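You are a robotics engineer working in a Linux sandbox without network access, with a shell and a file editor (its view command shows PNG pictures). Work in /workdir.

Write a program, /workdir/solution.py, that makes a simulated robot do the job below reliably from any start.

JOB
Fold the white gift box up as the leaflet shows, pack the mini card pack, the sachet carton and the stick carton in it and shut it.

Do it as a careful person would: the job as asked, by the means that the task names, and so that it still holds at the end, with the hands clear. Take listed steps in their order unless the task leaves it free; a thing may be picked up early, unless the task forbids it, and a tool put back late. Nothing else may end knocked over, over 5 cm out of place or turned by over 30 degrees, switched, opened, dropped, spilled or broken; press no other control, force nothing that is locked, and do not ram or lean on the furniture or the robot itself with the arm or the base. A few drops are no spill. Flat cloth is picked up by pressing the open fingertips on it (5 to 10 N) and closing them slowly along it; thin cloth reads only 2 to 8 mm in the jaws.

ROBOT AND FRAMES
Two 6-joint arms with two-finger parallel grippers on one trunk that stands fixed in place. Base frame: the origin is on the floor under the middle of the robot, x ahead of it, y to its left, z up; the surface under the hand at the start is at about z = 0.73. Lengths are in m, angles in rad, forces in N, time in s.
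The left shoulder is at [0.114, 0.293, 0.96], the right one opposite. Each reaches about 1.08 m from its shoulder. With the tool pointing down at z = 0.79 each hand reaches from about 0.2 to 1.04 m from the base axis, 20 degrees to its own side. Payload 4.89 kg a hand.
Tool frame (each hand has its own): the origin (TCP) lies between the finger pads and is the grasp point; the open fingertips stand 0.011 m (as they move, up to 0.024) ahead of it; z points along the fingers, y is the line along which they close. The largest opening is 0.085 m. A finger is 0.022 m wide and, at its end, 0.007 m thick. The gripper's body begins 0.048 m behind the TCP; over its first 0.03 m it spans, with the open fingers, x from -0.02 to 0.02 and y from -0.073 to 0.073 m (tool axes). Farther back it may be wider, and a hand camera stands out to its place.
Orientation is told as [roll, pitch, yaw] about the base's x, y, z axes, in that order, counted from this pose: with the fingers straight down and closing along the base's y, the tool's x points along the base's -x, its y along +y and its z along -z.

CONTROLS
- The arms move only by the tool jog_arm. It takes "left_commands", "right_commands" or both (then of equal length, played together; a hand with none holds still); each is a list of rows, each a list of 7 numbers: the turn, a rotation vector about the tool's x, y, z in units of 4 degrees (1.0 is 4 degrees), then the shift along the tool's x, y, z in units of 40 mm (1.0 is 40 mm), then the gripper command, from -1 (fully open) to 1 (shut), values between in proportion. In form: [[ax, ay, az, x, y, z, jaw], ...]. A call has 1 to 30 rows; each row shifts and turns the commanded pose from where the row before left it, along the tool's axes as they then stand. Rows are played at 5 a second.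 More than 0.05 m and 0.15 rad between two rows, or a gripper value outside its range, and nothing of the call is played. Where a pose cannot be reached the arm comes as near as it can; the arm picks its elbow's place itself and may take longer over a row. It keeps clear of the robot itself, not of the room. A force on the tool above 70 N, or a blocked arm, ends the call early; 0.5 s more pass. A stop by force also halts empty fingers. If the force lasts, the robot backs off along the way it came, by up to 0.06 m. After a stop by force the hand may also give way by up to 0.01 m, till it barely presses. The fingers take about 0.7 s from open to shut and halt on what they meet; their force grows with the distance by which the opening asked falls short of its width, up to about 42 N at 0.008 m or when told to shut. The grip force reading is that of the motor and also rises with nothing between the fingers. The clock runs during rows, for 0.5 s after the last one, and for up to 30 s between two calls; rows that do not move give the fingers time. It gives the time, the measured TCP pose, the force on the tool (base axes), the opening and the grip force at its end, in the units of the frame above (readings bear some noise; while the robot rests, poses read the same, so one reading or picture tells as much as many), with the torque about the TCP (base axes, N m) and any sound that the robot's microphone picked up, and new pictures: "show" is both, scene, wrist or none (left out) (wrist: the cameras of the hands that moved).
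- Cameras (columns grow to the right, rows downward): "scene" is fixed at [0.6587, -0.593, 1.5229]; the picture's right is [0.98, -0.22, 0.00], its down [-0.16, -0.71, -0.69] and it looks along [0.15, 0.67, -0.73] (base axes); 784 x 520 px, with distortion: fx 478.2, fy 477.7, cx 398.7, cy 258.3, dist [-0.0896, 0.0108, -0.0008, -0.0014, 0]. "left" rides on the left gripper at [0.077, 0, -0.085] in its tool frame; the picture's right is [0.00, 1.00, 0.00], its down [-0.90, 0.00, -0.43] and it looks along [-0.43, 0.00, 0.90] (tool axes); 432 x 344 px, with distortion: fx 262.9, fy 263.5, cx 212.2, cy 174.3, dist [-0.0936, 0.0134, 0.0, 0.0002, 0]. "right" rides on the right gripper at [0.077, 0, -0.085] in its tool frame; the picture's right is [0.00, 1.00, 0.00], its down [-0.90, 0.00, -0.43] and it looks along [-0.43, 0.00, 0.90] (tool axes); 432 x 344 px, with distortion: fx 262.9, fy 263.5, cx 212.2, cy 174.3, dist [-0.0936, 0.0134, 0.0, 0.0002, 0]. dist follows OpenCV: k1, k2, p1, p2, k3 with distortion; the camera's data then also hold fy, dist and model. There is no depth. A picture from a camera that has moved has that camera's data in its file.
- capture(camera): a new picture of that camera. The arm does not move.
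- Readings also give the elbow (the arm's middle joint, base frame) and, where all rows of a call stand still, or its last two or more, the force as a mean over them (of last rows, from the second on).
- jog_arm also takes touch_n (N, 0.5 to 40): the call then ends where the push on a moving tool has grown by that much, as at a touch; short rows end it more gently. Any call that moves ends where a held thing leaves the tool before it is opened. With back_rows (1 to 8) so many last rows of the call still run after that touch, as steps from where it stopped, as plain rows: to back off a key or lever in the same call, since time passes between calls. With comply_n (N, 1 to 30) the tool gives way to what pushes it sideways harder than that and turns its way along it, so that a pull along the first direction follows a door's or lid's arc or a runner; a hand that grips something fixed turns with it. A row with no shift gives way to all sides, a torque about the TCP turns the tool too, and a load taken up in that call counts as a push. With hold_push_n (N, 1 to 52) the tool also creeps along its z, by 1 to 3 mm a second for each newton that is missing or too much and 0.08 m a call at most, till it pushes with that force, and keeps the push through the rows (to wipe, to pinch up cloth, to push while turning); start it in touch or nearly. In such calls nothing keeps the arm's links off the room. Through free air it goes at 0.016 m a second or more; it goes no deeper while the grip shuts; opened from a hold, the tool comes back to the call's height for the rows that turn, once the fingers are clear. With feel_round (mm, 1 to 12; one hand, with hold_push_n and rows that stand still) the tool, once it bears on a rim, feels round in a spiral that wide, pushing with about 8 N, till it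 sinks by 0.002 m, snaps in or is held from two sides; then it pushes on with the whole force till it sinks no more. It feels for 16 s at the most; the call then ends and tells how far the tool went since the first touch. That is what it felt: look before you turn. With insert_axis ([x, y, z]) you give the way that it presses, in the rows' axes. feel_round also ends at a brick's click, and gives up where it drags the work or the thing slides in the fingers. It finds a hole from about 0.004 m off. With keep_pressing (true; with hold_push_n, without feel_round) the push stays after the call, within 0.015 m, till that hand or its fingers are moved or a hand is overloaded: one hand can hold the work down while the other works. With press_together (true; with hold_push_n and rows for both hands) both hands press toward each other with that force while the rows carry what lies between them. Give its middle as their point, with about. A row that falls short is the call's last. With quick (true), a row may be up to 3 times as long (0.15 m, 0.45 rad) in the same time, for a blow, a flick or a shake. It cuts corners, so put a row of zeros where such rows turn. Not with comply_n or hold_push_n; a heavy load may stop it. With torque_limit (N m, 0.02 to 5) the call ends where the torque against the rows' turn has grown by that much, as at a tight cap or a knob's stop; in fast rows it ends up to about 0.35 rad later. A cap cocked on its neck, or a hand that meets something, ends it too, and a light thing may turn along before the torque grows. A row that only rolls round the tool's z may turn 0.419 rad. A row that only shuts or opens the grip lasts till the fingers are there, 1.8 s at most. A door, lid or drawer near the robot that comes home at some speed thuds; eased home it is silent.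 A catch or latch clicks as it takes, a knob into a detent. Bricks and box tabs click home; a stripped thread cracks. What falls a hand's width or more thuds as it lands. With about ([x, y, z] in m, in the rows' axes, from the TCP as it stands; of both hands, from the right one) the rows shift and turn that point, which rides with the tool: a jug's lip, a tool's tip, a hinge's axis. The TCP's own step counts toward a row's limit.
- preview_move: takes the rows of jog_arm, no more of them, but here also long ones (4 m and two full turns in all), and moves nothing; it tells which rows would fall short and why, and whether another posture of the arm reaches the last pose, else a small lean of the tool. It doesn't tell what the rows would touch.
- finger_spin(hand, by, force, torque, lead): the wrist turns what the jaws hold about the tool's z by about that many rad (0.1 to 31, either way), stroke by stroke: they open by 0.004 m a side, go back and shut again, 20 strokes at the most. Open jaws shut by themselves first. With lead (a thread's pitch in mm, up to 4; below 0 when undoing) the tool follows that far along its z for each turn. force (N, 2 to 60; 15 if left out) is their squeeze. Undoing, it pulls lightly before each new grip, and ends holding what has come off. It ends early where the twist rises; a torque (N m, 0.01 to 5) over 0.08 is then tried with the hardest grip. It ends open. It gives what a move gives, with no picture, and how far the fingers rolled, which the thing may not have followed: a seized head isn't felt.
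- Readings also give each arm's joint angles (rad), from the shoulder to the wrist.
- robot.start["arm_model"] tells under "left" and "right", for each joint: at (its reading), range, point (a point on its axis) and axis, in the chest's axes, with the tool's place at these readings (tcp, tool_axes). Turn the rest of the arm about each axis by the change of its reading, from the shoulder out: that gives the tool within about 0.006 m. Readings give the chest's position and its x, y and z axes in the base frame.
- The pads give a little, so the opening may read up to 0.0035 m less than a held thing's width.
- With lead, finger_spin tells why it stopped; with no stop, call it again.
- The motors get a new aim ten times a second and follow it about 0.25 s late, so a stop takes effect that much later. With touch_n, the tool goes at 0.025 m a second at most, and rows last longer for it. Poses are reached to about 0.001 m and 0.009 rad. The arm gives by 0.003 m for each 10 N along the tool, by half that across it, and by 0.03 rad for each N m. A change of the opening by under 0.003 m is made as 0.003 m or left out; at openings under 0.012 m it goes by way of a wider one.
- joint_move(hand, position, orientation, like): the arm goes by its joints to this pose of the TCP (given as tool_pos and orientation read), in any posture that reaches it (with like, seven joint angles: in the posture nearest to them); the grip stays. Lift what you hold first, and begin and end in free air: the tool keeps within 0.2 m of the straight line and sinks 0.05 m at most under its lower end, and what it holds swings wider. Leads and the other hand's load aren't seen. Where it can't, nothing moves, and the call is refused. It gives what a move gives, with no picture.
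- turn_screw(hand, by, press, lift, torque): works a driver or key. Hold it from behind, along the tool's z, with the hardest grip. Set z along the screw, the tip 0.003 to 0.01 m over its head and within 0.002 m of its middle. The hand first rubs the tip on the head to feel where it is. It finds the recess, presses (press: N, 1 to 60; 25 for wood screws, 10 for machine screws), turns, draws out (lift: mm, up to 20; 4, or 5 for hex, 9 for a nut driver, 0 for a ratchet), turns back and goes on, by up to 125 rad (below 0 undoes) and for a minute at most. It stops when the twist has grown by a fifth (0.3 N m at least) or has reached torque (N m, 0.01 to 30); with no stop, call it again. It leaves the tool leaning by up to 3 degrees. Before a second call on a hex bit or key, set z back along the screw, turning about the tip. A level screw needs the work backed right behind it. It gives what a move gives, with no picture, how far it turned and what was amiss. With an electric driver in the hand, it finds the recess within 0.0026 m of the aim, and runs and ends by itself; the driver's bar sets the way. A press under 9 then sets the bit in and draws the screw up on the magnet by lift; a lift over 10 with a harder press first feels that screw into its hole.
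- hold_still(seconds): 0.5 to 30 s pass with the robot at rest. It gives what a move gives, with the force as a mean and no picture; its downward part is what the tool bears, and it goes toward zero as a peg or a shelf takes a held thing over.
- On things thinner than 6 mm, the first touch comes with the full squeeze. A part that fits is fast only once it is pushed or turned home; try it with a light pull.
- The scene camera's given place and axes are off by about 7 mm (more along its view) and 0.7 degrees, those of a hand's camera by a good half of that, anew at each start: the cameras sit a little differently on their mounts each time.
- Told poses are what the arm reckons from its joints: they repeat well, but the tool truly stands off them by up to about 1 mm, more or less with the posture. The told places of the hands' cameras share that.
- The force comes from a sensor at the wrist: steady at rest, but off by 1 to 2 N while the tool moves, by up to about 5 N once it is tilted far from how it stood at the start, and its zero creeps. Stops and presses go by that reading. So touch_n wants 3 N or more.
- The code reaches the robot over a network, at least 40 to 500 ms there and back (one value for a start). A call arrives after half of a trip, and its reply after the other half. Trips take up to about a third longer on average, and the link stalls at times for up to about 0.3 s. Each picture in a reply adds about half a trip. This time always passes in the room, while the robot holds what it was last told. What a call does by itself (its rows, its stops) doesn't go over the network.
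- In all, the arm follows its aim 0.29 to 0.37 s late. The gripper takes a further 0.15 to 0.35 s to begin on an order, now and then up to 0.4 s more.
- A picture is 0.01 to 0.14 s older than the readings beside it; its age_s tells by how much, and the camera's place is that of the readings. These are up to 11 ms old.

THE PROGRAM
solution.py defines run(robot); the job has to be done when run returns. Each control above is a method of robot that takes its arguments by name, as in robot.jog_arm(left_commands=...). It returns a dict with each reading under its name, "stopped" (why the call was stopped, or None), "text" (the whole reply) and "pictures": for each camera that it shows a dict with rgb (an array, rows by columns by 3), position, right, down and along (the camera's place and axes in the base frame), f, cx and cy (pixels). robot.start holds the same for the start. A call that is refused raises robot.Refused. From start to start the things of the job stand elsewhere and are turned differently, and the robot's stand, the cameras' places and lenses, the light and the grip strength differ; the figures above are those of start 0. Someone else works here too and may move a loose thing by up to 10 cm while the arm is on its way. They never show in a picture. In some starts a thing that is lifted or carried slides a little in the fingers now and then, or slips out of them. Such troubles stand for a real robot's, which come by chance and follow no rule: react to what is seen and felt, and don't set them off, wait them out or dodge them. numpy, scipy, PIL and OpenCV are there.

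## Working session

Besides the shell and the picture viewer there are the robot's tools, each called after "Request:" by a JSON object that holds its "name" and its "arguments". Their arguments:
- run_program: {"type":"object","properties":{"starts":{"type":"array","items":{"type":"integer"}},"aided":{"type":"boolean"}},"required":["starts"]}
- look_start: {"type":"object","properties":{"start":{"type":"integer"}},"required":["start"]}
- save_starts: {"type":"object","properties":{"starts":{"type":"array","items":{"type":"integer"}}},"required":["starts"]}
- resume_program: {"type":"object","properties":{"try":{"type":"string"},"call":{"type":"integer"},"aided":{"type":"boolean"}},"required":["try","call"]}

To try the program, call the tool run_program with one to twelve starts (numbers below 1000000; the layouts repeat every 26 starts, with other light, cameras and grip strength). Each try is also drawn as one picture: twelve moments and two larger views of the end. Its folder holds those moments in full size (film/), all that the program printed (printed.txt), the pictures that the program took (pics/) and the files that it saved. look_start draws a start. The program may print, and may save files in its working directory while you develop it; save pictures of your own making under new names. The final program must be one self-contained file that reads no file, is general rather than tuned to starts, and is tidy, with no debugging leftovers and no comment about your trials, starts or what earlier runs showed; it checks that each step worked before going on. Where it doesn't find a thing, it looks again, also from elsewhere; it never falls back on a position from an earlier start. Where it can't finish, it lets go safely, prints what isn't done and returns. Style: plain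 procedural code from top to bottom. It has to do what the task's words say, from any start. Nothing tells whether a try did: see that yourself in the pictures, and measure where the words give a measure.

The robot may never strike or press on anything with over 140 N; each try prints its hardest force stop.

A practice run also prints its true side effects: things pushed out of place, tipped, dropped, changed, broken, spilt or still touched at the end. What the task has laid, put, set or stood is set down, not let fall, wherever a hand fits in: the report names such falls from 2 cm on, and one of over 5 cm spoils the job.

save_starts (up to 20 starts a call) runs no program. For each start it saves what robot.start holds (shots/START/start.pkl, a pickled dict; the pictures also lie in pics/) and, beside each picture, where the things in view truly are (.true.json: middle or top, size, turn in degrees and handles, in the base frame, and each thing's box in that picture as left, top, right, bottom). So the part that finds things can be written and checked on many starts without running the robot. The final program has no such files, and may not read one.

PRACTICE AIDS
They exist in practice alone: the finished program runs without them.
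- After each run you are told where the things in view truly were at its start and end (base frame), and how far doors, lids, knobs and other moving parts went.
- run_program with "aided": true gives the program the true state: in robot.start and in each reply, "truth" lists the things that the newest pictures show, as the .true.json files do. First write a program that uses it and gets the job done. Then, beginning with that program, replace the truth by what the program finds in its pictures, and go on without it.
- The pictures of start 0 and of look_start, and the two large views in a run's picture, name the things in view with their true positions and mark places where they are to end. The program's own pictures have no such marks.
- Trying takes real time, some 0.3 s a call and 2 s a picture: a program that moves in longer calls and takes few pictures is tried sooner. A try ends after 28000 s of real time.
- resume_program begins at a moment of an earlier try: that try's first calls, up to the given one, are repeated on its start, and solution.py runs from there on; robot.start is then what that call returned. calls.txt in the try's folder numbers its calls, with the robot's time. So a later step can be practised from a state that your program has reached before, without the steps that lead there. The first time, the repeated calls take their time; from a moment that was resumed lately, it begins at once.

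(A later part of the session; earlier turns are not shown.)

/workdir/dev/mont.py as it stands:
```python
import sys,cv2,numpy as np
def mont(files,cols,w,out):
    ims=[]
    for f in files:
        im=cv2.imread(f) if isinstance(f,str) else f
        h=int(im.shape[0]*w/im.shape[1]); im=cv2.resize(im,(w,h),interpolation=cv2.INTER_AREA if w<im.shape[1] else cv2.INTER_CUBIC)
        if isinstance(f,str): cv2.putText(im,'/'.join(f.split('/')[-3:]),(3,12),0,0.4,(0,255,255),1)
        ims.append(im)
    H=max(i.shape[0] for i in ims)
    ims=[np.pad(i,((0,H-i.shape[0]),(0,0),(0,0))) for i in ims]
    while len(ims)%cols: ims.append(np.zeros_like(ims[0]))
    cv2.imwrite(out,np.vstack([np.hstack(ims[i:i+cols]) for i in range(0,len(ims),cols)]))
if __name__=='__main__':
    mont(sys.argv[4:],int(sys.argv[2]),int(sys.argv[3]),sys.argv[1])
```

```bash
cd /workdir && ls runs | tail -5; ls runs/096*; ls runs/096*/pics | wc -l; ls runs/096*/pics | tail -150 | tr '\n' ' '; cat runs/096*/log.txt | cut -c1-170 | grep -v "^ fit" | head -230
```

```text
094_start9117
094_start9118
094_start9121
095_start9116
096_start57
calls.txt
drops.pkl
film
film.png
fit001.pkl
fit002.pkl
fit003.pkl
fit004.pkl
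fit005.pkl
fit006.pkl
fit007.pkl
fit008.pkl
fit009.pkl
fit010.pkl
fit011.pkl
fit012.pkl
fit013.pkl
fit014.pkl
fit015.pkl
fit016.pkl
fit017.pkl
fit018.pkl
fit019.pkl
fit020.pkl
fit021.pkl
fit022.pkl
fit023.pkl
fit024.pkl
fit025.pkl
fit026.pkl
fit027.pkl
fit028.pkl
fit029.pkl
fit030.pkl
fit031.pkl
fit032.pkl
fit033.pkl
fit034.pkl
fit035.pkl
fit036.pkl
fit037.pkl
fit038.pkl
fit039.pkl
fit040.pkl
fit041.pkl
fit042.pkl
fit043.pkl
fit044.pkl
fit045.pkl
fit046.pkl
fit047.pkl
fit048.pkl
fit049.pkl
fit050.pkl
fit051.pkl
fit052.pkl
fit053.pkl
fit054.pkl
fit055.pkl
fit056.pkl
fit057.pkl
fit058.pkl
fit059.pkl
fit060.pkl
fit061.pkl
fit062.pkl
fit063.pkl
fit064.pkl
fit065.pkl
fit066.pkl
fit067.pkl
fit068.pkl
fit069.pkl
fit070.pkl
fit071.pkl
fit072.pkl
fit073.pkl
fit074.pkl
fit075.pkl
fit076.pkl
fit077.pkl
fit078.pkl
fit079.pkl
fit080.pkl
fit081.pkl
fit082.pkl
fit083.pkl
fit084.pkl
fit085.pkl
fit086.pkl
fit087.pkl
fit088.pkl
fit089.pkl
fit090.pkl
fit091.pkl
fit092.pkl
fit093.pkl
fit094.pkl
fit095.pkl
fit096.pkl
fit097.pkl
fit098.pkl
fit099.pkl
fit100.pkl
fit101.pkl
fit102.pkl
fit103.pkl
fit104.pkl
fit105.pkl
fit106.pkl
fit107.pkl
fit108.pkl
fit109.pkl
fit110.pkl
fit111.pkl
fit112.pkl
fit113.pkl
fit114.pkl
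fit115.pkl
fit116.pkl
fit117.pkl
fit118.pkl
fit119.pkl
fit120.pkl
fit121.pkl
fit122.pkl
fit123.pkl
fit124.pkl
fit125.pkl
fit126.pkl
fit127.pkl
fit128.pkl
fit129.pkl
fit130.pkl
fit131.pkl
fit132.pkl
fit133.pkl
fit134.pkl
fit135.pkl
fit136.pkl
fit137.pkl
fit138.pkl
fit139.pkl
fit140.pkl
fit141.pkl
fit142.pkl
fit143.pkl
fit144.pkl
fit145.pkl
fit146.pkl
fit147.pkl
fit148.pkl
fit149.pkl
fit150.pkl
fit151.pkl
fit152.pkl
fit153.pkl
fit154.pkl
fit155.pkl
fit156.pkl
fit157.pkl
fit158.pkl
fit159.pkl
fit160.pkl
fit161.pkl
fit162.pkl
fit163.pkl
fit164.pkl
fit165.pkl
fit166.pkl
fit167.pkl
fit168.pkl
fit169.pkl
fit170.pkl
fit171.pkl
fit172.pkl
fit173.pkl
fit174.pkl
fit175.pkl
fit176.pkl
fit177.pkl
fit178.pkl
fit179.pkl
fit180.pkl
fit181.pkl
fit182.pkl
fit183.pkl
fit184.pkl
fit185.pkl
fit186.pkl
fit187.pkl
fit188.pkl
fit189.pkl
fit190.pkl
fit191.pkl
fit192.pkl
fit193.pkl
fit194.pkl
fit195.pkl
fit196.pkl
fit197.pkl
fit198.pkl
fit199.pkl
fit200.pkl
fit201.pkl
fit202.pkl
fit203.pkl
fit204.pkl
fit205.pkl
fit206.pkl
fit207.pkl
fit208.pkl
fit209.pkl
fit210.pkl
fit211.pkl
fit212.pkl
fit213.pkl
fit214.pkl
fit215.pkl
fit216.pkl
fit217.pkl
fit218.pkl
fit219.pkl
fit220.pkl
fit221.pkl
fit222.pkl
fit223.pkl
fit224.pkl
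fit225.pkl
fit226.pkl
fit227.pkl
fit228.pkl
fit229.pkl
fit230.pkl
fit231.pkl
fit232.pkl
fit233.pkl
fit234.pkl
fit235.pkl
fit236.pkl
fit237.pkl
fit238.pkl
fit239.pkl
fit240.pkl
fit241.pkl
fit242.pkl
fit243.pkl
fit244.pkl
fit245.pkl
fit246.pkl
fit247.pkl
fit248.pkl
fit249.pkl
fit250.pkl
fit251.pkl
log.txt
pics
printed.txt
solution.py
532
794_left.json 794_left.png 796_left.json 796_left.png 798_left.json 798_left.png 800_left.json 800_left.png 802_left.json 802_left.png 804_left.json 804_left.png 806_left.json 806_left.png 809_left.json 809_left.png 815_left.json 815_left.png 817_left.json 817_left.png 819_left.json 819_left.png 821_left.json 821_left.png 823_left.json 823_left.png 825_left.json 825_left.png 827_left.json 827_left.png 829_left.json 829_left.png 831_left.json 831_left.png 837_left.json 837_left.png 839_left.json 839_left.png 841_left.json 841_left.png 843_left.json 843_left.png 845_left.json 845_left.png 847_left.json 847_left.png 849_left.json 849_left.png 851_left.json 851_left.png 853_left.json 853_left.png 863_left.json 863_left.png 865_left.json 865_left.png 867_left.json 867_left.png 869_left.json 869_left.png 871_left.json 871_left.png 873_left.json 873_left.png 875_left.json 875_left.png 877_left.json 877_left.png 879_left.json 879_left.png 880_scene.json 880_scene.png 882_left.json 882_left.png 884_left.json 884_left.png 886_left.json 886_left.png 894_left.json 894_left.png 895_scene.json 895_scene.png 896_left.json 896_left.png 898_left.json 898_left.png 900_left.json 900_left.png 902_left.json 902_left.png 908_left.json 908_left.png 910_left.json 910_left.png 912_left.json 912_left.png 921_left.json 921_left.png 923_left.json 923_left.png 925_left.json 925_left.png 926_scene.json 926_scene.png 928_left.json 928_left.png 930_left.json 930_left.png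 932_left.json 932_left.png 940_left.json 940_left.png 941_scene.json 941_scene.png 942_left.json 942_left.png 944_left.json 944_left.png 946_left.json 946_left.png 948_left.json 948_left.png 956_right.json 956_right.png 959_left.json 959_left.png 961_left.json 961_left.png 963_left.json 963_left.png 972_left.json 972_left.png 974_left.json 974_left.png 976_left.json 976_left.png 978_left.json 978_left.png 980_left.json 980_left.png 982_left.json 982_left.png 992_left.json 992_left.png 994_left.json 994_left.png 996_left.json 996_left.png 998_left.json 998_left.png == drops t745 10:18:11 cpu1
 item2 stic l [ 0. 53.] r0.3 err [-0.5  0.9] 1 z741
 item3 stic l [ 1. 54.] r0.4 err [-1.2 -0.1] 1 z741
grasp l t763 [ 1. 55.  8.] e [0.3 0.1 0.5] F [-0.  0.  0.] w25.5 
DROP stick carton -136 -> [  -1. -126.    8.] yaw-3 t774
 item6 stic l [   0. -127.] r0.5 err [-1.4  1.1] -1 z738
 item7 stic l [   1. -126.] r1.0 err [-2.5  0.5] 1 z738
   stop l [   2. -126.   17.] F [-0. -1.  1.] stopped in row 18 (left hand): the force on the tool changed by as muc
grasp l t790 [   2. -126.   17.] e [ 0.2 -0.   0.6] F [-0. -0. -0.] w21.3 
PRINT Trouble: the stick carton is not in the fingers
 item9 stic l [   1. -127.] r0.7 err [-1.4  1.1] 0 z738
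 item10 stic l [   2. -126.] r1.0 err [-2.3  0.5] 1 z738
   stop l [   1. -126.   17.] F [-0. -0.  1.] stopped in row 18 (left hand): the force on the tool changed by as muc
grasp l t809 [   1. -127.   17.] e [ 0.1 -0.4  0.3] F [-0.  0.  1.] w20.5 
PRINT Trouble: the stick carton is not in the fingers
 item12 stic l [   0. -129.] r0.8 err [-1.3  1.7] 0 z738
 item13 stic l [   1. -128.] r1.0 err [-2.3  0.9] 0 z738
grasp l t828 [   1. -128.    7.] e [-0.2  0.4 -0. ] F [0. 0. 3.] w74.1 
   stop l [-0. 54. 10.] F [-0.  0.  2.] stopped in row 19 (left hand): the force on the tool changed by as muc
set l t837 [-0. 54. 10.] e [0. 0. 0.] F [-0.  0.  2.] w74.1 
 item15 stic l [ 0. 54.] r0.4 err [0.1 1.2] 1 z741
 item16 stic l [ 1. 55.] r0.3 err [-0.8  0.3] 1 z741
END [ 1. 55. 11.] yaw-0 t848
 item18 sach l [42. -6.] r0.6 err [1.7 1.7] 2 z741
 item19 sach l [43. -5.] r0.6 err [0.6 0.7] 1 z741
grasp l t865 [42. -5.  7.] e [-0.5 -0.2 -0. ] F [-0. -0.  1.] w47.5 
DROP sachet carton -148 -> [  43. -134.    8.] yaw2 t876
 item22 sach l [  44. -135.] r0.4 err [-1.1  1.5] 0 z738
 item23 sach l [  45. -135.] r0.4 err [-1.7  1. ] 0 z738
 item26 sach l [  43. -147.] r0.5 err [-0.6  1.5] 0 z738
 item27 sach l [  45. -146.] r0.5 err [-1.9  1.1] 0 z738
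grasp l t926 [  44. -147.    6.] e [-0.4 -0.3 -1.1] F [ 0. -0.  1.] w47.1 
   stop l [42. -4. 10.] F [-0. -0.  1.] stopped in row 19 (left hand): the force on the tool changed by as muc
set l t934 [42. -4. 10.] e [0. 0. 0.] F [-0. -0.  1.] w47.1 
 item29 sach l [39. -5.] r0.8 err [1.9 1.3] 2 z741
 item30 sach l [41. -3.] r0.5 err [ 0.1 -0.3] 1 z741
END [41. -4. 11.] yaw0 t943
 item32 mini l [-45.  -6.] r0.5 err [-0.4  1.4] -0 z741
 item33 mini l [-44.  -4.] r0.7 err [-0.8  0. ] 2 z741
grasp l t961 [-44.  -4.   8.] e [0.  0.4 0.7] F [ 0. -0.  0.] w52.4 
DROP mini card pack -101 -> [ -42. -101.   26.] yaw1 t971
 item36 mini l [ -49. -102.] r7.3 err [7.9 0.7] -16 z756
 item37 mini l [-50. -93.] r5.5 err [ 8.9 -8.4] -1 z756
 item38 mini l [-50. -94.] r5.8 err [ 8.9 -7.4] -1 z756
 item39 mini l [ -54. -102.] r7.6 err [12.5  0.6] -1 z756
 item40 mini l [ -53. -100.] r6.9 err [11.7 -1.3] -1 z756
 item41 mini l [-43. -88.] r4.5 err [  1.6 -13.3] -1 z756
 item42 mini l [-45. -89.] r5.5 err [  3.5 -11.7] -1 z756
 item43 mini l [-52. -95.] r6.3 err [10.2 -6.4] -1 z756
 item46 mini l [ -50. -155.] r7.3 err [ 7.7 -4.3] -16 z756
 item47 mini l [ -50. -152.] r6.0 err [ 8.5 -7. ] -1 z756
 item48 mini l [ -50. -153.] r6.2 err [ 8.3 -6.7] -1 z756
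 item49 mini l [ -53. -159.] r7.9 err [11.6 -0.5] -1 z756
 item50 mini l [ -53. -158.] r7.8 err [11.4 -1.5] -1 z756
 item51 mini l [ -43. -146.] r4.8 err [  0.7 -13.7] -1 z756
 item52 mini l [ -45. -147.] r5.3 err [  3.  -11.9] -1 z756
 item53 mini l [ -51. -154.] r6.5 err [ 8.8 -5.3] -1 z756
grasp l t1052 [ -44. -147.    7.] e [0.5 0.1 0.1] F [-0. -0.  0.] w47.1 
PRINT Trouble: the mini card pack is not in the fingers
 item55 mini l [ -50. -155.] r7.2 err [ 7.6 -4.1] -16 z756
 item56 mini l [ -50. -152.] r6.0 err [ 8.2 -7. ] -1 z756
 item57 mini l [ -50. -152.] r6.2 err [ 8.3 -7.2] -1 z756
 item58 mini l [ -53. -159.] r7.8 err [11.3 -0.7] -1 z756
 item59 mini l [ -53. -158.] r7.8 err [11.5 -1.5] -1 z756
 item60 mini l [ -43. -146.] r4.7 err [  0.6 -13.6] -1 z756
 item61 mini l [ -45. -147.] r5.3 err [  3.1 -12. ] -1 z756
 item62 mini l [ -51. -154.] r6.4 err [ 9.1 -5.6] -1 z756
grasp l t1086 [ -45. -148.    7.] e [-0.5 -0.5  0.3] F [-0. -1.  0.] w47.1 
PRINT Trouble: the mini card pack is not in the fingers
 item64 mini l [ -49. -155.] r7.2 err [ 7.3 -4.3] -16 z756
 item65 mini l [ -50. -152.] r6.1 err [ 8.1 -6.7] -1 z756
 item66 mini l [ -50. -152.] r6.1 err [ 8.3 -7.1] -1 z756
 item67 mini l [ -53. -158.] r7.8 err [11.4 -0.9] -1 z756
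 item68 mini l [ -54. -158.] r7.7 err [11.7 -1.2] -1 z756
 item69 mini l [ -43. -145.] r4.7 err [  0.7 -13.7] -1 z756
 item70 mini l [ -45. -147.] r5.4 err [  3.1 -12. ] -1 z756
 item71 mini l [ -51. -154.] r6.5 err [ 9.  -5.1] -1 z756
   stop l [ -45. -147.   51.] F [ 0. -0.  1.] stopped in row 11 (left hand): the force on the tool changed by as muc
PRINT Trouble: the mini card pack is not in the fingers
 item73 mini l [ -50. -155.] r7.1 err [ 7.5 -3.7] -16 z756
 item74 mini l [ -50. -152.] r6.1 err [ 8.3 -6.9] -1 z756
 item75 mini l [ -51. -152.] r6.1 err [ 8.4 -6.8] -1 z756
 item76 mini l [ -54. -158.] r7.8 err [11.5 -1.1] -1 z756
 item77 mini l [ -54. -158.] r7.7 err [11.5 -1.6] -1 z756
 item78 mini l [ -43. -145.] r4.8 err [  0.8 -13.8] -1 z756
 item79 mini l [ -45. -147.] r5.5 err [  2.9 -11.9] -1 z756
 item80 mini l [ -51. -154.] r6.5 err [ 9.  -5.3] -1 z756
grasp l t1153 [ -23. -148.    7.] e [ 0.2 -0.7  0.4] F [ 0.  0. -0.] w47.1 
PRINT Trouble: the mini card pack is not in the fingers
 item82 mini l [ -52. -156.] r7.4 err [10.  -3.1] -16 z756
 item83 mini l [ -49. -153.] r6.0 err [ 7.3 -7. ] -1 z756
 item84 mini l [ -50. -153.] r6.3 err [ 8.4 -6.2] -1 z756
 item85 mini l [ -53. -159.] r7.8 err [11.4 -1. ] -1 z756
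 item86 mini l [ -53. -158.] r7.8 err [11.3 -1.7] -1 z756
 item87 mini l [ -43. -146.] r4.7 err [  0.9 -13.9] -1 z756
 item88 mini l [ -45. -147.] r5.4 err [  3.4 -12.3] -1 z756
 item89 mini l [ -51. -155.] r6.5 err [ 9.2 -4.8] -1 z756
grasp l t1188 [ -67. -147.    6.] e [-0.1 -0.1 -0.2] F [0. 0. 1.] w47.1 
PRINT Trouble: the mini card pack is not in the fingers
 item91 mini l [ -47. -154.] r7.2 err [ 4.8 -5. ] -20 z756
 item92 mini l [ -51. -152.] r6.2 err [ 8.8 -6.9] -1 z756
 item93 mini l [ -50. -153.] r6.1 err [ 8.2 -6.8] -1 z756
 item94 mini l [ -54. -159.] r7.9 err [11.5 -0.6] -1 z756
 item95 mini l [ -54. -157.] r7.7 err [11.7 -1.9] -1 z756
 item96 mini l [ -43. -146.] r4.7 err [  0.9 -13.7] -1 z756
 item97 mini l [ -46. -147.] r5.4 err [  3.5 -12.3] -1 z756
 item98 mini l [ -52. -154.] r6.4 err [ 9.4 -5.5] -1 z756
grasp l t1222 [ -46. -148.    6.] e [-0.1 -0.6 -0.5] F [-0.  0.  0.] w47.1 
PRINT Trouble: the mini card pack is not in the fingers
 item100 mini l [ -49. -155.] r7.0 err [ 7. -4.] -16 z756
 item101 mini l [ -50. -153.] r6.1 err [ 8.1 -6.7] -1 z756
 item102 mini l [ -50. -152.] r6.2 err [ 8.6 -6.9] -1 z756
 item103 mini l [ -54. -159.] r7.8 err [12.1 -0.7] -1 z756
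 item104 mini l [ -54. -158.] r7.8 err [12.1 -1.5] -1 z756
 item105 mini l [ -43. -145.] r4.8 err [  0.8 -13.9] -1 z756
 item106 mini l [ -45. -147.] r5.4 err [  3.1 -11.8] -1 z756
 item107 mini l [ -51. -154.] r6.5 err [ 9.5 -5. ] -1 z756
grasp l t1257 [ -45. -148.    6.] e [-0.  -0.4 -0.2] F [ 1. -0. -0.] w47.1 
PRINT Trouble: the mini card pack is not in the fingers
 item109 mini l [ -50. -155.] r7.3 err [ 7.6 -4.5] -16 z756
 item110 mini l [ -50. -152.] r6.1 err [ 7.9 -6.9] -1 z756
 item111 mini l [ -50. -153.] r6.2 err [ 8.5 -5.9] -1 z756
 item112 mini l [ -54. -158.] r7.9 err [11.7 -0.9] -1 z756
 item113 mini l [ -53. -158.] r7.7 err [11.4 -1.6] -1 z756
 item114 mini l [ -43. -145.] r4.7 err [  0.9 -13.8] -1 z756
 item115 mini l [ -45. -147.] r5.5 err [  3.3 -11.7] -1 z756
 item116 mini l [ -52. -154.] r6.4 err [ 9.5 -5.5] -1 z756
   stop l [ -45. -148.   50.] F [-0. -0. -0.] stopped in row 11 (left hand): the force on the tool changed by as muc
PRINT Trouble: the mini card pack is not in the fingers
 item118 mini l [ -50. -155.] r7.2 err [ 7.1 -4. ] -16 z756
 item119 mini l [ -51. -152.] r6.0 err [ 8.1 -6.8] -1 z756
 item120 mini l [ -51. -152.] r6.2 err [ 7.9 -6.8] -1 z756
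 item121 mini l [ -54. -158.] r7.9 err [11.3 -0.8] -1 z756
 item122 mini l [ -54. -157.] r7.8 err [11.5 -1.7] -1 z756
 item123 mini l [ -43. -145.] r4.8 err [  0.7 -13.6] -1 z756
 item124 mini l [ -46. -147.] r5.4 err [  3.  -11.8] -1 z756
 item125 mini l [ -52. -154.] r6.5 err [ 9.1 -5.2] -1 z756
grasp l t1323 [ -23. -147.    6.] e [ 0.3 -0.1 -0.3] F [-0.  0.  0.] w47.1 
PRINT Trouble: the mini card pack is not in the fingers
 item127 mini l [ -52. -156.] r7.3 err [ 9.5 -3.2] -16 z756
 item128 mini l [ -50. -152.] r6.0 err [ 7.5 -7.3] -1 z756
 item129 mini l [ -51. -152.] r6.2 err [ 8.1 -7.4] -1 z756
 item130 mini l [ -54. -158.] r7.9 err [11.2 -0.9] -1 z756
 item131 mini l [ -54. -158.] r7.8 err [11.1 -1.7] -1 z756
 item132 mini l [ -43. -145.] r4.7 err [  0.6 -14. ] -1 z756
 item133 mini l [ -46. -147.] r5.4 err [  3.  -12.2] -1 z756
 item134 mini l [ -51. -155.] r6.5 err [ 8.6 -4.7] -1 z756
grasp l t1358 [ -68. -148.    7.] e [-0.5 -0.9  0.6] F [-0.  0.  0.] w47.1 
PRINT Trouble: the mini card pack is not in the fingers
 item136 mini l [ -47. -154.] r7.2 err [ 4.3 -4.9] -20 z756
 item137 mini l [ -51. -152.] r6.1 err [ 8.3 -7. ] -1 z756
 item138 mini l [ -51. -152.] r6.2 err [ 8.5 -7.1] -1 z756
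 item139 mini l [ -54. -159.] r7.8 err [11.8 -0.7] -1 z756
 item140 mini l [ -54. -158.] r7.8 err [11.3 -1.6] -1 z756
 item141 mini l [ -43. -145.] r4.7 err [  0.6 -13.8] -1 z756
 item142 mini l [ -45. -147.] r5.5 err [  2.7 -11.8] -1 z756
 item143 mini l [ -52. -154.] r6.4 err [ 8.9 -5.4] -1 z756
grasp l t1393 [ -46. -147.    6.] e [-0.3  0.6 -0.3] F [ 1. -0.  1.] w47.1 
PRINT Trouble: the mini card pack is not in the fingers
 item145 mini l [ -50. -155.] r7.5 err [ 7.2 -3.7] 14 z756
 item146 mini l [ -51. -152.] r6.2 err [ 8.1 -6.7] -1 z756
 item147 mini l [ -52. -152.] r6.1 err [ 8.3 -7.2] -1 z756
 item148 mini l [ -55. -159.] r7.9 err [11.9 -0.5] -1 z756
 item149 mini l [ -54. -158.] r7.8 err [11.1 -1.5] -1 z756
 item150 mini l [ -44. -145.] r4.8 err [  0.5 -13.8] -1 z756
 item151 mini l [ -46. -147.] r5.4 err [  3.  -12.1] -1 z756
 item152 mini l [ -52. -154.] r6.4 err [ 8.8 -5.3] -1 z756
grasp l t1427 [ -47. -147.    7.] e [-0.5  0.4  0.2] F [-0. -0. -0.] w46.7 
PRINT Trouble: the mini card pack is not in the fingers
 item154 mini l [ -50. -155.] r7.2 err [ 7.3 -4.2] -16 z756
 item155 mini l [ -51. -152.] r6.1 err [ 8.1 -7.3] -1 z756
 item156 mini l [ -51. -152.] r6.2 err [ 8.2 -7.2] -1 z756
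 item157 mini l [ -54. -159.] r7.8 err [11.4 -0.7] -1 z756
 item158 mini l [ -54. -158.] r7.7 err [11.8 -1.2] -1 z756
 item159 mini l [ -43. -146.] r4.7 err [  0.5 -13.7] -1 z756
 item160 mini l [ -46. -148.] r5.4 err [  2.8 -11.8] -1 z756
 item161 mini l [ -52. -154.] r6.4 err [ 9.1 -5.9] -1 z756
   stop l [ -46. -147.   51.] F [-0.  0.  0.] stopped in row 12 (left hand): the force on the tool changed by as muc
PRINT Trouble: the mini card pack is not in the fingers
 item163 mini l [ -50. -155.] r7.0 err [ 7.  -4.2] -16 z756
 item164 mini l [ -51. -152.] r6.0 err [ 8.1 -7.1] -1 z756
 item165 mini l [ -51. -152.] r6.3 err [ 7.9 -6.9] -1 z756
 item166 mini l [ -54. -158.] r7.9 err [11.1 -0.9] -1 z756
 item167 mini l [ -54. -157.] r7.8 err [11.2 -1.7] -1 z756
 item168 mini l [ -44. -145.] r4.7 err [  0.8 -13.9] -1 z756
 item169 mini l [ -46. -147.] r5.5 err [  2.8 -12.3] -1 z756
 item170 mini l [ -52. -154.] r6.4 err [ 8.9 -5. ] -1 z756
grasp l t1494 [ -24. -147.    8.] e [-0.1 -0.2  1.5] F [-0. -1.  0.] w46.7 
PRINT Trouble: the mini card pack is not in the fingers
 item172 mini l [ -53. -157.] r7.3 err [ 9.7 -2.5] 11 z756
 item173 mini l [ -50. -151.] r6.0 err [ 7.5 -7.7] -1 z756
 item174 mini l [ -51. -152.] r6.3 err [ 8.6 -6.6] -1 z756
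 item175 mini l [ -54. -158.] r7.9 err [11. -1.] -1 z756
 item176 mini l [ -54. -157.] r7.8 err [10.9 -1.8] -1 z756
 item177 mini l [ -43. -145.] r4.8 err [  0.4 -13.8] -1 z756
 item178 mini l [ -46. -147.] r5.3 err [  2.9 -12.2] -1 z756
 item179 mini l [ -52. -154.] r6.4 err [ 8.9 -5.3] -1 z756
grasp l t1529 [ -68. -147.    6.] e [-0.3  0.2 -0.1] F [-0. -0. -0.] w46.7 
PRINT Trouble: the mini card pack is not in the fingers
 item181 mini l [ -47. -157.] r7.5 err [ 4.7 -1.9] -1 z756
 item182 mini l [ -51. -152.] r6.0 err [ 8.3 -7.5] -1 z756
 item183 mini l [ -51. -152.] r6.2 err [ 8. -7.] -1 z756
 item184 mini l [ -54. -158.] r7.9 err [11.7 -0.6] -1 z756
 item185 mini l [ -54. -157.] r7.8 err [11.5 -1.9] -1 z756
 item186 mini l [ -44. -145.] r4.7 err [  0.8 -13.8] -1 z756
 item187 mini l [ -46. -147.] r5.5 err [  2.8 -12.2] -1 z756
 item188 mini l [ -52. -154.] r6.5 err [ 9.5 -5.5] -1 z756
grasp l t1563 [ -46. -147.    6.] e [-0.2 -0.2 -0.3] F [0. 0. 0.] w46.7 
PRINT Trouble: the mini card pack is not in the fingers
 item190 mini l [ -50. -154.] r7.4 err [ 7.5 -4.9] -16 z756
 item191 mini l [ -51. -152.] r6.1 err [ 8.1 -7. ] -1 z756
 item192 mini l [ -51. -152.] r6.2 err [ 7.9 -7. ] -1 z756
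 item193 mini l [ -54. -159.] r7.9 err [10.9 -0.7] -1 z756
 item194 mini l [ -54. -158.] r7.8 err [11.2 -1.7] -1 z756
 item195 mini l [ -44. -145.] r4.7 err [  0.8 -13.9] -1 z756
 item196 mini l [ -46. -147.] r5.4 err [  2.7 -12.1] -1 z756
 item197 mini l [ -52. -154.] r6.4 err [ 9.1 -5.2] -1 z756
grasp l t1598 [ -46. -147.    6.] e [ 0.  -0.1 -0.3] F [-0.  0. -0.] w46.7 
PRINT Trouble: the mini card pack is not in the fingers
 item199 mini l [ -50. -155.] r7.4 err [ 7.4 -4.4] -17 z756
 item200 mini l [ -51. -152.] r6.1 err [ 8. -7.] -1 z756
 item201 mini l [ -51. -152.] r6.2 err [ 8.1 -7.2] -1 z756
 item202 mini l [ -54. -158.] r7.8 err [11.4 -0.9] -1 z756
 item203 mini l [ -54. -158.] r7.7 err [11.2 -1.7] -1 z756
 item204 mini l [ -43. -145.] r4.8 err [  0.7 -13.8] -1 z756
 item205 mini l [ -46. -147.] r5.4 err [  2.9 -12.1] -1 z756
 item206 mini l [ -52. -154.] r6.5 err [ 9.1 -5.2] -1 z756
grasp l t1633 [ -45. -148.    8.] e [ 0.6 -0.9  0.8] F [ 1. -0.  1.] w80.2 
   stop l [-18.  -5.  27.] F [-0.  0.  1.] stopped in row 16 (left hand): the force on the tool changed by as muc
   stop l [-18.  -4.  27.] F [0. 0. 2.] stopped in row 3 (left hand): the force on the tool changed by as much
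```

```bash
cd /workdir && grep -n "^def " dev/p_see.py dev/p_fold.py dev/p_lid.py && sed -n '/^def tint_masks/,$p;' dev/p_see.py | head -5; sed -n '/^def corners_of/,$p' dev/p_see.py; sed -n '/^def slide_box/,/^def [a-z_]*(/p' dev/p_fold.py; cat dev/harness.py | head -120
```

```text
dev/p_see.py:3:def blank_panels():
dev/p_see.py:38:def panel_frames(model):
dev/p_see.py:49:def first_panel(frames, eye, points):
dev/p_see.py:62:def outline_marks():
dev/p_see.py:79:def place_marks(frames, names, spots):
dev/p_see.py:87:def edge_marks(view, model):
dev/p_see.py:105:def as_view(camera, picture):
dev/p_see.py:115:def snap(camera):
dev/p_see.py:119:def camera_pose(view, model):
dev/p_see.py:125:def project(view, points, model=None):
dev/p_see.py:138:def in_sight(view, pixels):
dev/p_see.py:145:def sample(image, pixels):
dev/p_see.py:150:def find_edges(view, model, span):
dev/p_see.py:171:def agreement(view, model, panels=tuple(PANELS), slack=1.5):
dev/p_see.py:178:def fit(views, model, doubts, spans=(12, 8, 5, 3, 2.5)):
dev/p_see.py:204:def table_plan(view, middle, direction, half_sizes, cell, height=0.0):
dev/p_see.py:213:def warmth(rgb):
dev/p_see.py:218:def search_box(view, middle, reach, yaws):
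dev/p_see.py:243:def tint_of(rgb):
dev/p_see.py:248:def learn_white(view):
dev/p_see.py:255:def coloured(view, rgb, name, palest=0.5):
dev/p_see.py:263:def corners_of(name, yaw):
dev/p_see.py:267:def fit_item(view, name, spots, raised):
dev/p_see.py:284:def find_item(view, name, middle, reach):
dev/p_see.py:308:def find_table_edge(views):
dev/p_see.py:334:def find_table_end(views):
dev/p_see.py:348:def find_tray(views):
dev/p_see.py:360:def look(hand, x, y, camera=0.0, height=230.0, lean=0.0):
dev/p_see.py:371:def mount_doubts(camera):
dev/p_see.py:376:def share_seen(view, model):
dev/p_see.py:381:def working_yaw():
dev/p_see.py:387:def crowding(origin, yaw):
dev/p_see.py:395:def choose_station(inset, leftward, yaw):
dev/p_see.py:410:def survey():
dev/p_see.py:447:def merit(view, model, panels=tuple(PANELS), slack=1.5):
dev/p_see.py:452:def fit_folds(view, model, panels):
dev/p_see.py:464:def best_fit(view, panels, guesses):
dev/p_see.py:475:def locate(*panels, y=60.0, hand="right", guesses=({},)):
dev/p_fold.py:3:def flap_path(hinge, outward, length, axes, angles, depth, squeeze=0.0):
dev/p_fold.py:26:def prise_up(hinge, outward, length, axes):
dev/p_fold.py:50:def fold_from_table(name, hinge, outward, length, axes, goal):
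dev/p_fold.py:66:def fold_from_below(hinge, length, axes, goal):
dev/p_fold.py:77:def slide_box(allowed):
dev/p_fold.py:97:def place_box(inset, leftward, yaw):
dev/p_fold.py:102:def carry_out(step, limits, y=0.0):
dev/p_fold.py:122:def drag_to_edge():
dev/p_fold.py:140:def fold_far_side(attempt):
dev/p_fold.py:146:def fold_near_side(attempt):
dev/p_fold.py:151:def fold_sides():
dev/p_fold.py:158:def fold_ear(hand, sx, sy, axes, goal, lean=0.0):
dev/p_fold.py:177:def straighten_side(hand, sx, axes):
dev/p_fold.py:187:def fold_three_ears(attempt):
dev/p_fold.py:198:def fold_last_ear(attempt):
dev/p_fold.py:207:def fold_ears():
dev/p_fold.py:219:def lift_from_below(points, axes):
dev/p_fold.py:230:def raise_front():
dev/p_fold.py:241:def straddle(outer, inner, lean=21.0):
dev/p_fold.py:249:def roll_front():
dev/p_fold.py:271:def seat_tabs():
dev/p_fold.py:295:def lock_front(attempt):
dev/p_fold.py:304:def fold_front():
dev/p_lid.py:3:def fold_flap(attempt):
dev/p_lid.py:10:def fold_far_wing(attempt):
dev/p_lid.py:16:def fold_near_wing(attempt):
dev/p_lid.py:21:def raise_lid(attempt):
dev/p_lid.py:34:def fold_lid_panels():
dev/p_lid.py:41:def lift_lid():
dev/p_lid.py:47:def lid_frame(angle):
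dev/p_lid.py:53:def fork(angle, radius=60.0, pitch=None):
dev/p_lid.py:63:def on_flap(angle, slope, reach, axes):
dev/p_lid.py:71:def reach_behind_lid():
dev/p_lid.py:88:def tip_lid_over():
dev/p_lid.py:98:def tuck_flap():
dev/p_lid.py:122:def is_shut():
dev/p_lid.py:132:def shut_box():
def corners_of(name, yaw):
    return np.array([(sx, sy, 0) for sx in (-0.5, 0.5) for sy in (-0.5, 0.5)]) * (*SIZES[name], 0) @ turn(Z, yaw).T


def fit_item(view, name, spots, raised):
    """Foot and heading of an item, lying `raised` high, whose silhouette encloses the spots, and how badly it fits."""
    eye = camera_pose(view, state["box"])[0]
    ways = np.array([unit(degrees)[:2] for degrees in range(0, 360, 15)])
    extent = np.percentile(spots @ ways.T, 99.9, axis=0)
    depth = eye[2] - TABLE_Z - ITEM_TOP

    def misses(pose):
        corners = corners_of(name, pose[2])[:, :2] + pose[:2] - eye[:2]
        outline = eye[:2] + np.vstack([corners * depth / (depth - raised + down) for down in (0, ITEM_HEIGHT)])
        return (outline @ ways.T).max(0) - 1.5 - extent

    centre, sides, angle = cv2.minAreaRect(spots.astype(np.float32))
    result = least_squares(misses, [*centre, angle + 90 * (sides[0] < sides[1])], loss="soft_l1")
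    return np.array([*result.x[:2], TABLE_Z + raised]), result.x[2], np.abs(result.fun).mean()


def find_item(view, name, middle, reach):
    """The best fit of an item within reach of `middle`, or None.

    It may be pale with glare and split by its label. From close by, its size tells whether it lies on another.
    """
    close, area = reach < 300, np.prod(SIZES[name])
    cell, levels = (1.0, (0.0, ITEM_HEIGHT)) if close else (2.0, (0.0,))
    rgb, points = table_plan(view, middle, 0, (reach, reach), cell, ITEM_TOP)
    nearness = np.exp(-np.sum((points - middle)[..., :2] ** 2, -1) / (0.7 * reach) ** 2)
    fits = []
    for palest in (0.5, 0.35, 0.22) if close else (0.5, 0.35):
        mask = coloured(view, rgb, name, palest)
        _, labels, sizes, _ = cv2.connectedComponentsWithStats(mask)
        mask *= sizes[labels, cv2.CC_STAT_AREA] * cell ** 2 < 2.5 * area
        solid = cv2.morphologyEx(mask, cv2.MORPH_OPEN, np.ones((3, 3), np.uint8))
        _, labels = cv2.connectedComponents(cv2.dilate(solid, np.ones((16, 16), np.uint8)))
        patch = labels == np.bincount(labels[solid > 0], nearness[solid > 0], minlength=1).argmax()
        if np.sum(solid[patch]) * cell ** 2 > 0.1 * area:
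            fits += [fit_item(view, name, points[patch & (mask > 0)][:, :2], raised) for raised in levels]
    found = min(fits, key=lambda one: 1.3 + 1.5 * one[2] if one[0][2] > TABLE_Z else one[2], default=None)
    note("item", None, (name, found, view))
    return found


def find_table_edge(views):
    """Heading into the table and the distance of its near edge from the robot's axis."""
    views = [view for view in views if view["camera"] != "scene"]
    middle, best = box_origin(), None
    directions = state["box"]["yaw"] + 180 + np.arange(-45.0, 45.1, 1.5)
    for cell in (4.0, 1.0):
        best = (-np.inf,)
        for direction in directions:
            strength = 0.0
            for view in views:
                rgb, points = table_plan(view, middle - 200 * unit(direction), direction, (160, 420), cell)
                seen = rgb.min(2) > 20
                wood = np.clip(warmth(rgb) - np.percentile(warmth(view["rgb"]), 10), 0, 0.15)
                gap = max(2, int(4 / cell))
                inside = points[gap // 2:-gap // 2, 0] @ unit(direction) < view["place"] @ unit(direction)
                rises = np.maximum(wood[gap:] - wood[:-gap], 0) * seen[gap:] * seen[:-gap]
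                strength = strength + inside * rises.sum(1) * cell
            if strength.max() > best[0]:
                best = strength.max(), direction, points[strength.argmax() + gap // 2, 0] @ unit(direction)
        directions = best[1] + np.arange(-1.2, 1.3, 0.2)
    note("edge", None, best)
    if best[0] < 15:
        raise Unfinished("the table's edge was not found")
    return wrap(best[1]), best[2]


def find_table_end(views):
    """How far to the left the wood reaches; a wall may stand right behind it."""
    inward, rightward = table_side()
    middle = (state["edge"] + 250) * inward + (box_origin() @ rightward - 700) * rightward
    levels = []
    for view in views:
        rgb, points = table_plan(view, middle, state["inward"] + 90, (500, 230), 4.0)
        levels.append([np.percentile(row[seen], 75) if seen.sum() > 30 else np.nan
                       for row, seen in zip(warmth(rgb), rgb.min(2) > 20)])
    level = np.fmax.reduce(levels)
    drops = level[:-4] - np.fmax.accumulate(level[::-1])[::-1][4:]
    return -points[np.argmax(np.nan_to_num(drops, nan=0.04)) + 2, 0] @ rightward


def find_tray(views):
    """Points of the tray, as far as the pictures show it beside the box. The arms' caps have its hue but are bright."""
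    found = []
    for view in views:
        rgb, points = table_plan(view, box_origin(), 0, (520, 520), 4.0, 8.0)
        dark = rgb.max(2) < 0.75 * np.percentile(view["rgb"], 95)
        mask = cv2.morphologyEx(coloured(view, rgb, "tray") * dark, cv2.MORPH_OPEN, np.ones((3, 3), np.uint8))
        found.append(points[mask > 0])
    points = np.unique(np.concatenate(found), axis=0)
    return points[np.isinf(first_panel(panel_frames(state["box"]), box_origin() + 1e6 * Z, points))]


def look(hand, x, y, camera=0.0, height=230.0, lean=0.0):
    """Take a hand's picture from over a point of the box frame, or from as near to it as the arm reaches."""
    axes = attitude(camera, camera + 180, lean)
    wrist = to_world((x, y, 0) - 253 * axes[:, 2])
    excess = max(0.0, 1 - np.interp(height, [130, 300], [890, 825]) / stretch(hand, wrist))
    foot = (x, y, 0) + excess * (ARM_BASE[hand] - wrist) @ box_axes() * (1, 1, 0)
    aside = off_wall(hand, foot, axes)
    go_over(hand, foot + height * aside @ Z, aside @ axes, 85)
    return snap(hand)


def mount_doubts(camera):
    share = 2.0 if camera == "scene" else 1.0
    return {(camera, k): share * (4.0 if k < 3 else 0.5) for k in range(6)}


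def share_seen(view, model):
    found, expected = agreement(view, model)
    return found / max(expected, 50)


def working_yaw():
    """Square to the table's edge, or with the lid turned away where it would come too near the right shoulder."""
    room = state["edge"] - ARM_BASE["right"] @ table_side()[0]
    return state["inward"] + 180 + np.interp(room, [280, 420], [16, 0])


def crowding(origin, yaw):
    """How many points of the tray the box, folded as far as it is, would come near at this place."""
    frames = panel_frames({**state["box"], "x": origin[0], "y": origin[1], "yaw": yaw})
    corners = np.vstack([PANELS[name][1] @ axes.T + shift for name, (axes, shift) in frames.items()])
    hull = cv2.convexHull(corners[:, :2].astype(np.float32))
    return sum(cv2.pointPolygonTest(hull, (x, y), True) > -18 for x, y, _ in state["tray"])


def choose_station(inset, leftward, yaw):
    """A place `inset` from the table's edge that both arms reach well and where the box stays clear of the tray."""
    inward, rightward = table_side()
    best = max(np.interp(state["inward"], [-45, 0], [-150, 120]), ELBOW_ROOM - state["left end"]) - leftward
    stations, counts = [], []
    for along in best + np.arange(0, 300, 8.0):
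        stations.append((state["edge"] + inset) * inward + along * rightward + TABLE_Z * Z)
        on_the_way = 0.7 * stations[-1] + 0.3 * box_origin()
        counts.append(max(crowding(stations[-1], yaw), crowding(on_the_way, state["box"]["yaw"])))
        if counts[-1] <= 3:
            break
    note("station", None, [inset, along, along - best])
    return stations[np.argmin(counts)]


def survey():
    """Find the blank, the table's edge and the tray, and learn how the cameras sit on their mounts."""
    views = [as_view(camera, state["reply"]["pictures"][camera]) for camera in ("scene", "right")]
    for attempt in range(3):
        guesses = [fit([view], search_box(view, 650 * X, 800, range(0, 360, 5)),
                       {**POSE_DOUBTS, **mount_doubts(view["camera"])}) for view in views]
        shares = [share_seen(view, guess) for view, guess in zip(views, guesses)]
        note("first", None, shares)
        if max(shares) > 0.55:
            break
        place = np.array([560.0, -420.0 * attempt, TABLE_Z + 380])
        travel("right", [(place, attitude(180 - 25 * attempt), 85)])
        views = [snap("scene"), snap("right")]
    else:
        raise Unfinished("the blank was not found")
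    state["box"].update({key: guesses[np.argmax(shares)][key] for key in POSE_DOUBTS})
    overview = views[0]
    for attempt in range(2):
        side = shoulder_side("right")
        views = [look("right", 40, 215, side - 100, 200), look("right", 60, 70, side - 20),
                 look("right", 50, -110, side + 70, 200), snap("scene")]
        state["box"] = search_box(views[1], box_origin(), 130, state["box"]["yaw"] + np.arange(-30, 31, 3))
        doubts = {**POSE_DOUBTS, **mount_doubts("right"), **mount_doubts("scene")}
        state["box"] = fit(views, state["box"], doubts, (14, 12, 8, 5, 3, 2.5))
        note("survey", None, views)
        if min(share_seen(view, state["box"]) for view in views[:3]) > 0.6:
            break
    else:
        raise Unfinished("the blank could not be measured")
    learn_white(views[1])
    learn_white(overview)
    state["inward"], state["edge"] = find_table_edge(views)
    state["left end"] = find_table_end([overview, views[-1]])
    note("end", None, [state["left end"]])
    state["tray"] = find_tray(views)


def merit(view, model, panels=tuple(PANELS), slack=1.5):
    found, expected = agreement(view, model, panels, slack)
    return 1.5 * found - 0.5 * expected


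def fit_folds(view, model, panels):
    """Fit the box's place and its folds; the named panels may stand at any angle."""
    model = fit([view], model, POSE_DOUBTS)
    for name in (name for name in panels if name not in UNMEASURED):
        scores = {angle: merit(view, {**model, name: angle}, WITNESSES.get(name, [name]), 2.0)
                  - 0.02 * abs(angle - model[name])
                  for angle in np.arange(-51.0 if name.endswith(" ear") else 0.0, 118.0, 3.0)}
        model = fit([view], {**model, name: max(scores, key=scores.get)}, {name: 4.0}, (3, 2.5))
    folds = {name: 4.0 for name in PANELS if abs(model[name]) > 3 and name not in UNMEASURED}
    return fit([view], model, {**POSE_DOUBTS, **folds}, (6, 4, 3, 2.5))


def best_fit(view, panels, guesses):
    """Fit the box from each guess at its folds; the first guess is the likeliest."""
    models = [fit_folds(view, {**state["box"], **guess}, panels) for guess in guesses]
    model = max(models, key=lambda one: merit(view, one) + 8 * (one is models[0]))
    if share_seen(view, model) > 0.65:
        return model
    found = search_box(view, box_origin(), 160, state["box"]["yaw"] + np.arange(-45, 46, 3))
    models = [model] + [fit_folds(view, {**found, **guess}, panels) for guess in guesses]
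    return max(models, key=lambda one: share_seen(view, one))


def locate(*panels, y=60.0, hand="right", guesses=({},)):
    """Measure where the box is and how its panels stand, from elsewhere too if need be."""
    for x, side, camera in ((-45, 0, 0), (-10, -40, 60), (-20, 30, -40)):
        view = look(hand, x, y + side, camera, 250, 15)
        model = best_fit(view, panels, guesses)
        note("fit", None, (view, panels, model))
        if share_seen(view, model) > 0.55:
            state["box"] = model
            return
    raise Unfinished("the box was not found again")
def slide_box(allowed):
    """Unless the box is within `allowed` of its station, pinch the far side and slide it there."""
    origin, yaw = state["station"]
    axes, grip = attitude(90), np.array([-SIDE_X, 20, 38])
    for allowed in (allowed, 8, 8, 12):
        if np.linalg.norm(box_origin() - origin) < allowed and abs(wrap(state["box"]["yaw"] - yaw)) < allowed / 3:
            return
        go_over("right", grip, axes, 50)
        move("right", [at(grip, axes, 25), at(grip, axes)], rest=3)
        note("pinched", "right", None)
        begin, begin_yaw, path = box_origin(), state["box"]["yaw"], []
        for share in np.linspace(0.1, 1, 10):
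            set_box(begin + share * (origin - begin), begin_yaw + share * wrap(yaw - begin_yaw))
            path.append(at(grip, axes))
        move("right", path, step=20, rest=1)
        move("right", [shifted("right", 0 * X, 50)], rest=3)
        locate(y=20)
    raise Unfinished("the box could not be slid to its place")


def place_box(inset, leftward, yaw):
# ---- DEV
import sys,pickle,traceback,time,builtins
np.set_printoptions(precision=1,suppress=True,linewidth=200)
LOG=open('log.txt','w'); FITS=[]
def log(*a): builtins.print(*a,file=LOG,flush=True)
def print(*a): log('PRINT',*a)
NAMES={'side':'side','ear':'ear'}
def mine(k): return k.replace('right','near').replace('left','far').replace('lid wing','wing').replace('lid flap','flap')
def short(k): return ''.join(w[0] for w in k.split()) if k not in('flap','far wing') else {'flap':'fl','far wing':'fwg'}[k]
REF={'':(0,0),'near side':(130.6,0),'far side':(-130.6,0),'lid':(0,216.3),'back wall':(0,110.8),'front wall':(0,-110.7),'flap':(0,317.3),'inner wall':(0,-174.9)}
def things(r):
    t=r.get('truth') or []
    if isinstance(t,dict): t=t['things']
    return {mine(x['name'].replace('white gift box','').strip()):x for x in t}
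def angles(r): return ' '.join(short(k)+':%.0f'%v['now'] for k,v in things(r).items() if 'now' in v and abs(v['now'])>0.9)
def truth_pose(T):
    A=[];B=[]
    if '' not in T: return None
    for k,v in REF.items():
        if k in T and abs(T[k].get('now',0))<1 and T[k]['centre'][2]<0.7325: A.append(v);B.append(T[k]['centre'][:2])
    if len(A)<2: return np.r_[np.array(T['']['centre'][:2])*1000,730],T['']['yaw']
    A=np.array(A,float);B=np.array(B)*1000
    yaw=np.degrees(np.angle(np.sum(((B-B.mean(0))@[1,1j])*np.conj((A-A.mean(0))@[1,1j]))))
    return np.r_[B.mean(0)-turn(Z,yaw)[:2,:2]@A.mean(0),730],yaw
def peek():
    h=state['robot']; return h.jog_arm(left_commands=[[0]*6+[float(np.clip(1-state['left_gap']/42.5,-1,1))]],right_commands=[[0]*6+[float(np.clip(1-state['right_gap']/42.5,-1,1))]],show='both')
def snap(camera):
    r=state['robot'].capture(camera=camera); v=as_view(camera,r['pictures'][camera]); v['T']=things(r); return v
def slim(v): return {**{k:x for k,x in v.items() if k!='shades'},'rgb':v['rgb'].astype(np.uint8)}
def versus(T,m,panels=()):
    p=truth_pose(T); o=''
    if p: o='err %s %.1f'%((((m['x'],m['y'],730)-p[0])@turn(Z,m['yaw']))[:2],wrap(m['yaw']-p[1]))
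    for k in PANELS:
        t=T.get(k,{}).get('now')
        if k in panels or (t is not None and abs(t-m[k])>5): o+=' %s:%.0f/%s'%(short(k),m[k],'?' if t is None else '%.0f'%t)
    return o
def keep(*a): FITS.append(a); pickle.dump(a,open('fit%03d.pkl'%len(FITS),'wb')); return len(FITS)
def note(tag,hand,cam='scene'):
    r=state['reply']
    if hand is None:
        b=state['box']
        if tag=='fit':
            v,panels,m=cam; n=keep(tag,slim(v),panels,dict(b),m)
            log(f" fit{n} t{r['time']:.0f} moved",to_box((m['x'],m['y'],730))[:2],'%.1f'%wrap(m['yaw']-b['yaw']),'sh%.2f'%share_seen(v,m),versus(v.get('T',{}),m,panels))
        elif tag=='survey':
            n=keep(tag,[slim(v) for v in cam],dict(b)); log(f' survey{n}',box_origin()[:2],'%.0f'%b['yaw'],np.round([share_seen(v,b) for v in cam],2).tolist(),versus(cam[0].get('T',{}),b))
        elif tag=='item':
            name,f,v=cam; t=v.get('T',{}).get(name)
            if not f or f[2]>16:
                if t and in_sight(v,project(v,1000*np.array(t['centre']))) and sys._getframe(2).f_code.co_name!='is_packed': log(' item',name[:4],v['camera'][0],'none',keep(tag,slim(v),name,dict(b)))
                return
            if not any(x[0]=='item' and np.array_equal(x[1]['place'],v['place']) and v['camera']!='scene' for x in FITS[-1:]): keep(tag,slim(v),name,dict(b))
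            log(f' item{len(FITS)}',name[:4],v['camera'][0],to_box(f[0])[:2].round(),'r%.1f'%f[2],*(['err',(f[0]-1000*np.array(t['centre']))[:2],'%.0f'%wrap(f[1]-t['yaw'],180),'z%.0f'%(t['centre'][2]*1000)] if t else []))
        elif tag=='amiss':
            if cam: log(' AMISS',cam)
        else: log(' '+tag,np.round(cam,2).tolist())
        return
    e=(measured(hand)[0]-state[hand][0])@box_axes(); a=''
    if cam and VERB:
        c=state['robot'].capture(camera=hand); a=angles(c); p=truth_pose(things(c))
        if p: a='box%s %.1f '%(to_box(p[0])[:2],wrap(p[1]-state['box']['yaw']))+a
    if VERB or tag in QUIET: log(f"{tag} {hand[0]} t{r['time']:.0f}",tip(hand).round(),'e',e,'F',force(hand).round(),'w%.1f'%opening(hand),a)
QUIET={'grasp','set','seat','pinch'}
_move=move
def move(hand,waypoints,*a,**k):
    ok=_move(hand,waypoints,*a,**k); r=state['reply']
    snd=[l[:80] for l in r['text'].split('\n') if 'sound' in l or 'heard' in l]
    if snd: log('   ',*snd)
    if not ok: log('   stop',hand[0],tip(hand).round(),'F',force(hand).round(),r['stopped'][:70])
    return ok
_travel=travel
def travel(hand,waypoints,*a,**k):
    try: _travel(hand,waypoints,*a,**k)
    except Unfinished:
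        log('   MISS',[f.name for f in traceback.extract_stack()[-4:-1]],fingertips(waypoints[-1]).round(),'got',tip(hand).round(),'%.0f'%np.degrees(Rotation.from_matrix(state[hand][1].T@waypoints[-1][1]).magnitude()),'q',np.degrees(state['reply'][hand+'_joint angles']).round()); raise
def run(robot):
    robot_start=robot.start; t0=time.time()
    begin(robot); state.update(pickle.loads(SAVED) if SAVED else {})
    if 'table' in state: state['inward'],state['edge']=state['table']; state.setdefault('left end',795.)
    try:
        for s in STAGES:
            log('==',s,'t%.0f'%state['reply']['time'],time.strftime('%H:%M:%S'),'cpu%.0f'%time.process_time()); globals()[s]()
            wait(0.5); r=state['reply']
            pickle.dump((r['time'],{k:v for k,v in state.items() if k not in('robot','reply')}),open(s+'.pkl','wb'))
        log('DONE t%.0f'%r['time'],time.strftime('%H:%M:%S'))
    except Exception as e:
        log('FAIL',repr(e)[:200],[f'{f.name}:{f.lineno}' for f in traceback.extract_tb(e.__traceback__)][1:])
        for h in('left','right'): log(h,tip(h),'e',(measured(h)[0]-state[h][0])@box_axes(),'F',force(h),'q',np.degrees(state['reply'][h+'_joint angles']).round())
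        log(state['reply']['text'][:200].split('\n')[0]); log(angles(peek()))
```

```bash
cd /workdir && ls runs/096_start57/pics/*.png | sed 's/.*\///' | head -70 | tr '\n' ' '; cat dev/mk; cat dev/ed.py
```

```text
1000_left.png 1002_left.png 1003_scene.png 308_left.png 310_left.png 312_left.png 321_left.png 322_scene.png 323_left.png 325_left.png 327_left.png 329_left.png 335_left.png 337_left.png 339_left.png 345_left.png 348_left.png 350_left.png 358_left.png 360_left.png 362_left.png 363_scene.png 365_left.png 367_left.png 369_left.png 377_left.png 378_scene.png 379_left.png 381_left.png 383_left.png 385_left.png 392_right.png 395_left.png 397_left.png 399_left.png 408_left.png 410_left.png 412_left.png 413_scene.png 415_left.png 417_left.png 419_left.png 427_left.png 428_scene.png 429_left.png 431_left.png 433_left.png 435_left.png 437_left.png 439_left.png 441_left.png 443_left.png 445_left.png 447_left.png 454_right.png 457_left.png 460_left.png 462_left.png 464_left.png 466_left.png 468_left.png 470_left.png 472_left.png 474_left.png 480_left.png 482_left.png 484_left.png 486_left.png 488_left.png 490_left.png #!/usr/bin/env python
"dev/mk stage1,stage2 [run_no after_stage] [v=N]"
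import sys,glob,pickle,os
os.chdir('/workdir')
a=[x for x in sys.argv[1:] if '=' not in x]; o=dict(x.split('=') for x in sys.argv[1:] if '=' in x)
parts=[p for p in('move','see','fold','pack','lid','run') if os.path.exists(f'dev/p_{p}.py') and p not in o.get('skip','')]
s='\n'.join(open(f'dev/p_{p}.py').read() for p in parts); saved=None
if len(a)>1:
    d=glob.glob(f'runs/{int(a[1]):03d}_start'+o.get('s','*'))[0]; t,st=pickle.load(open(f'{d}/{a[2]}.pkl','rb')); saved=pickle.dumps(st)
    c=[l.split() for l in open(d+'/calls.txt')]; n=min(c,key=lambda l:(round(abs(float(l[1])-t),1),l[3]=='capture'))
    print('resume',os.path.basename(d),n)
s+=f"\nVERB={o.get('v',1)}\nSAVED={saved!r}\nSTAGES={a[0].split(',')!r}\n"+open('dev/harness.py').read()
if os.path.exists('dev/extra.py'): s+=open('dev/extra.py').read()
open('solution.py','w').write(s); compile(s,'s','exec')
M,S,F,P,L=[f'/workdir/dev/p_{x}.py' for x in('move','see','fold','pack','lid')]; H='/workdir/dev/harness.py'; K='/workdir/dev/mock.py'
def sub(path,old,new,n=1):
    s=open(path).read(); assert s.count(old)>=1,(path,old); open(path,'w').write(s.replace(old,new,n))
```

```bash
cd /workdir && p=runs/096_start57/pics; python dev/mont.py dev/m1.png 4 380 $p/429_left.png $p/431_left.png $p/433_left.png $p/435_left.png $p/439_left.png $p/443_left.png $p/462_left.png $p/470_left.png
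```

```text
(no output)
```

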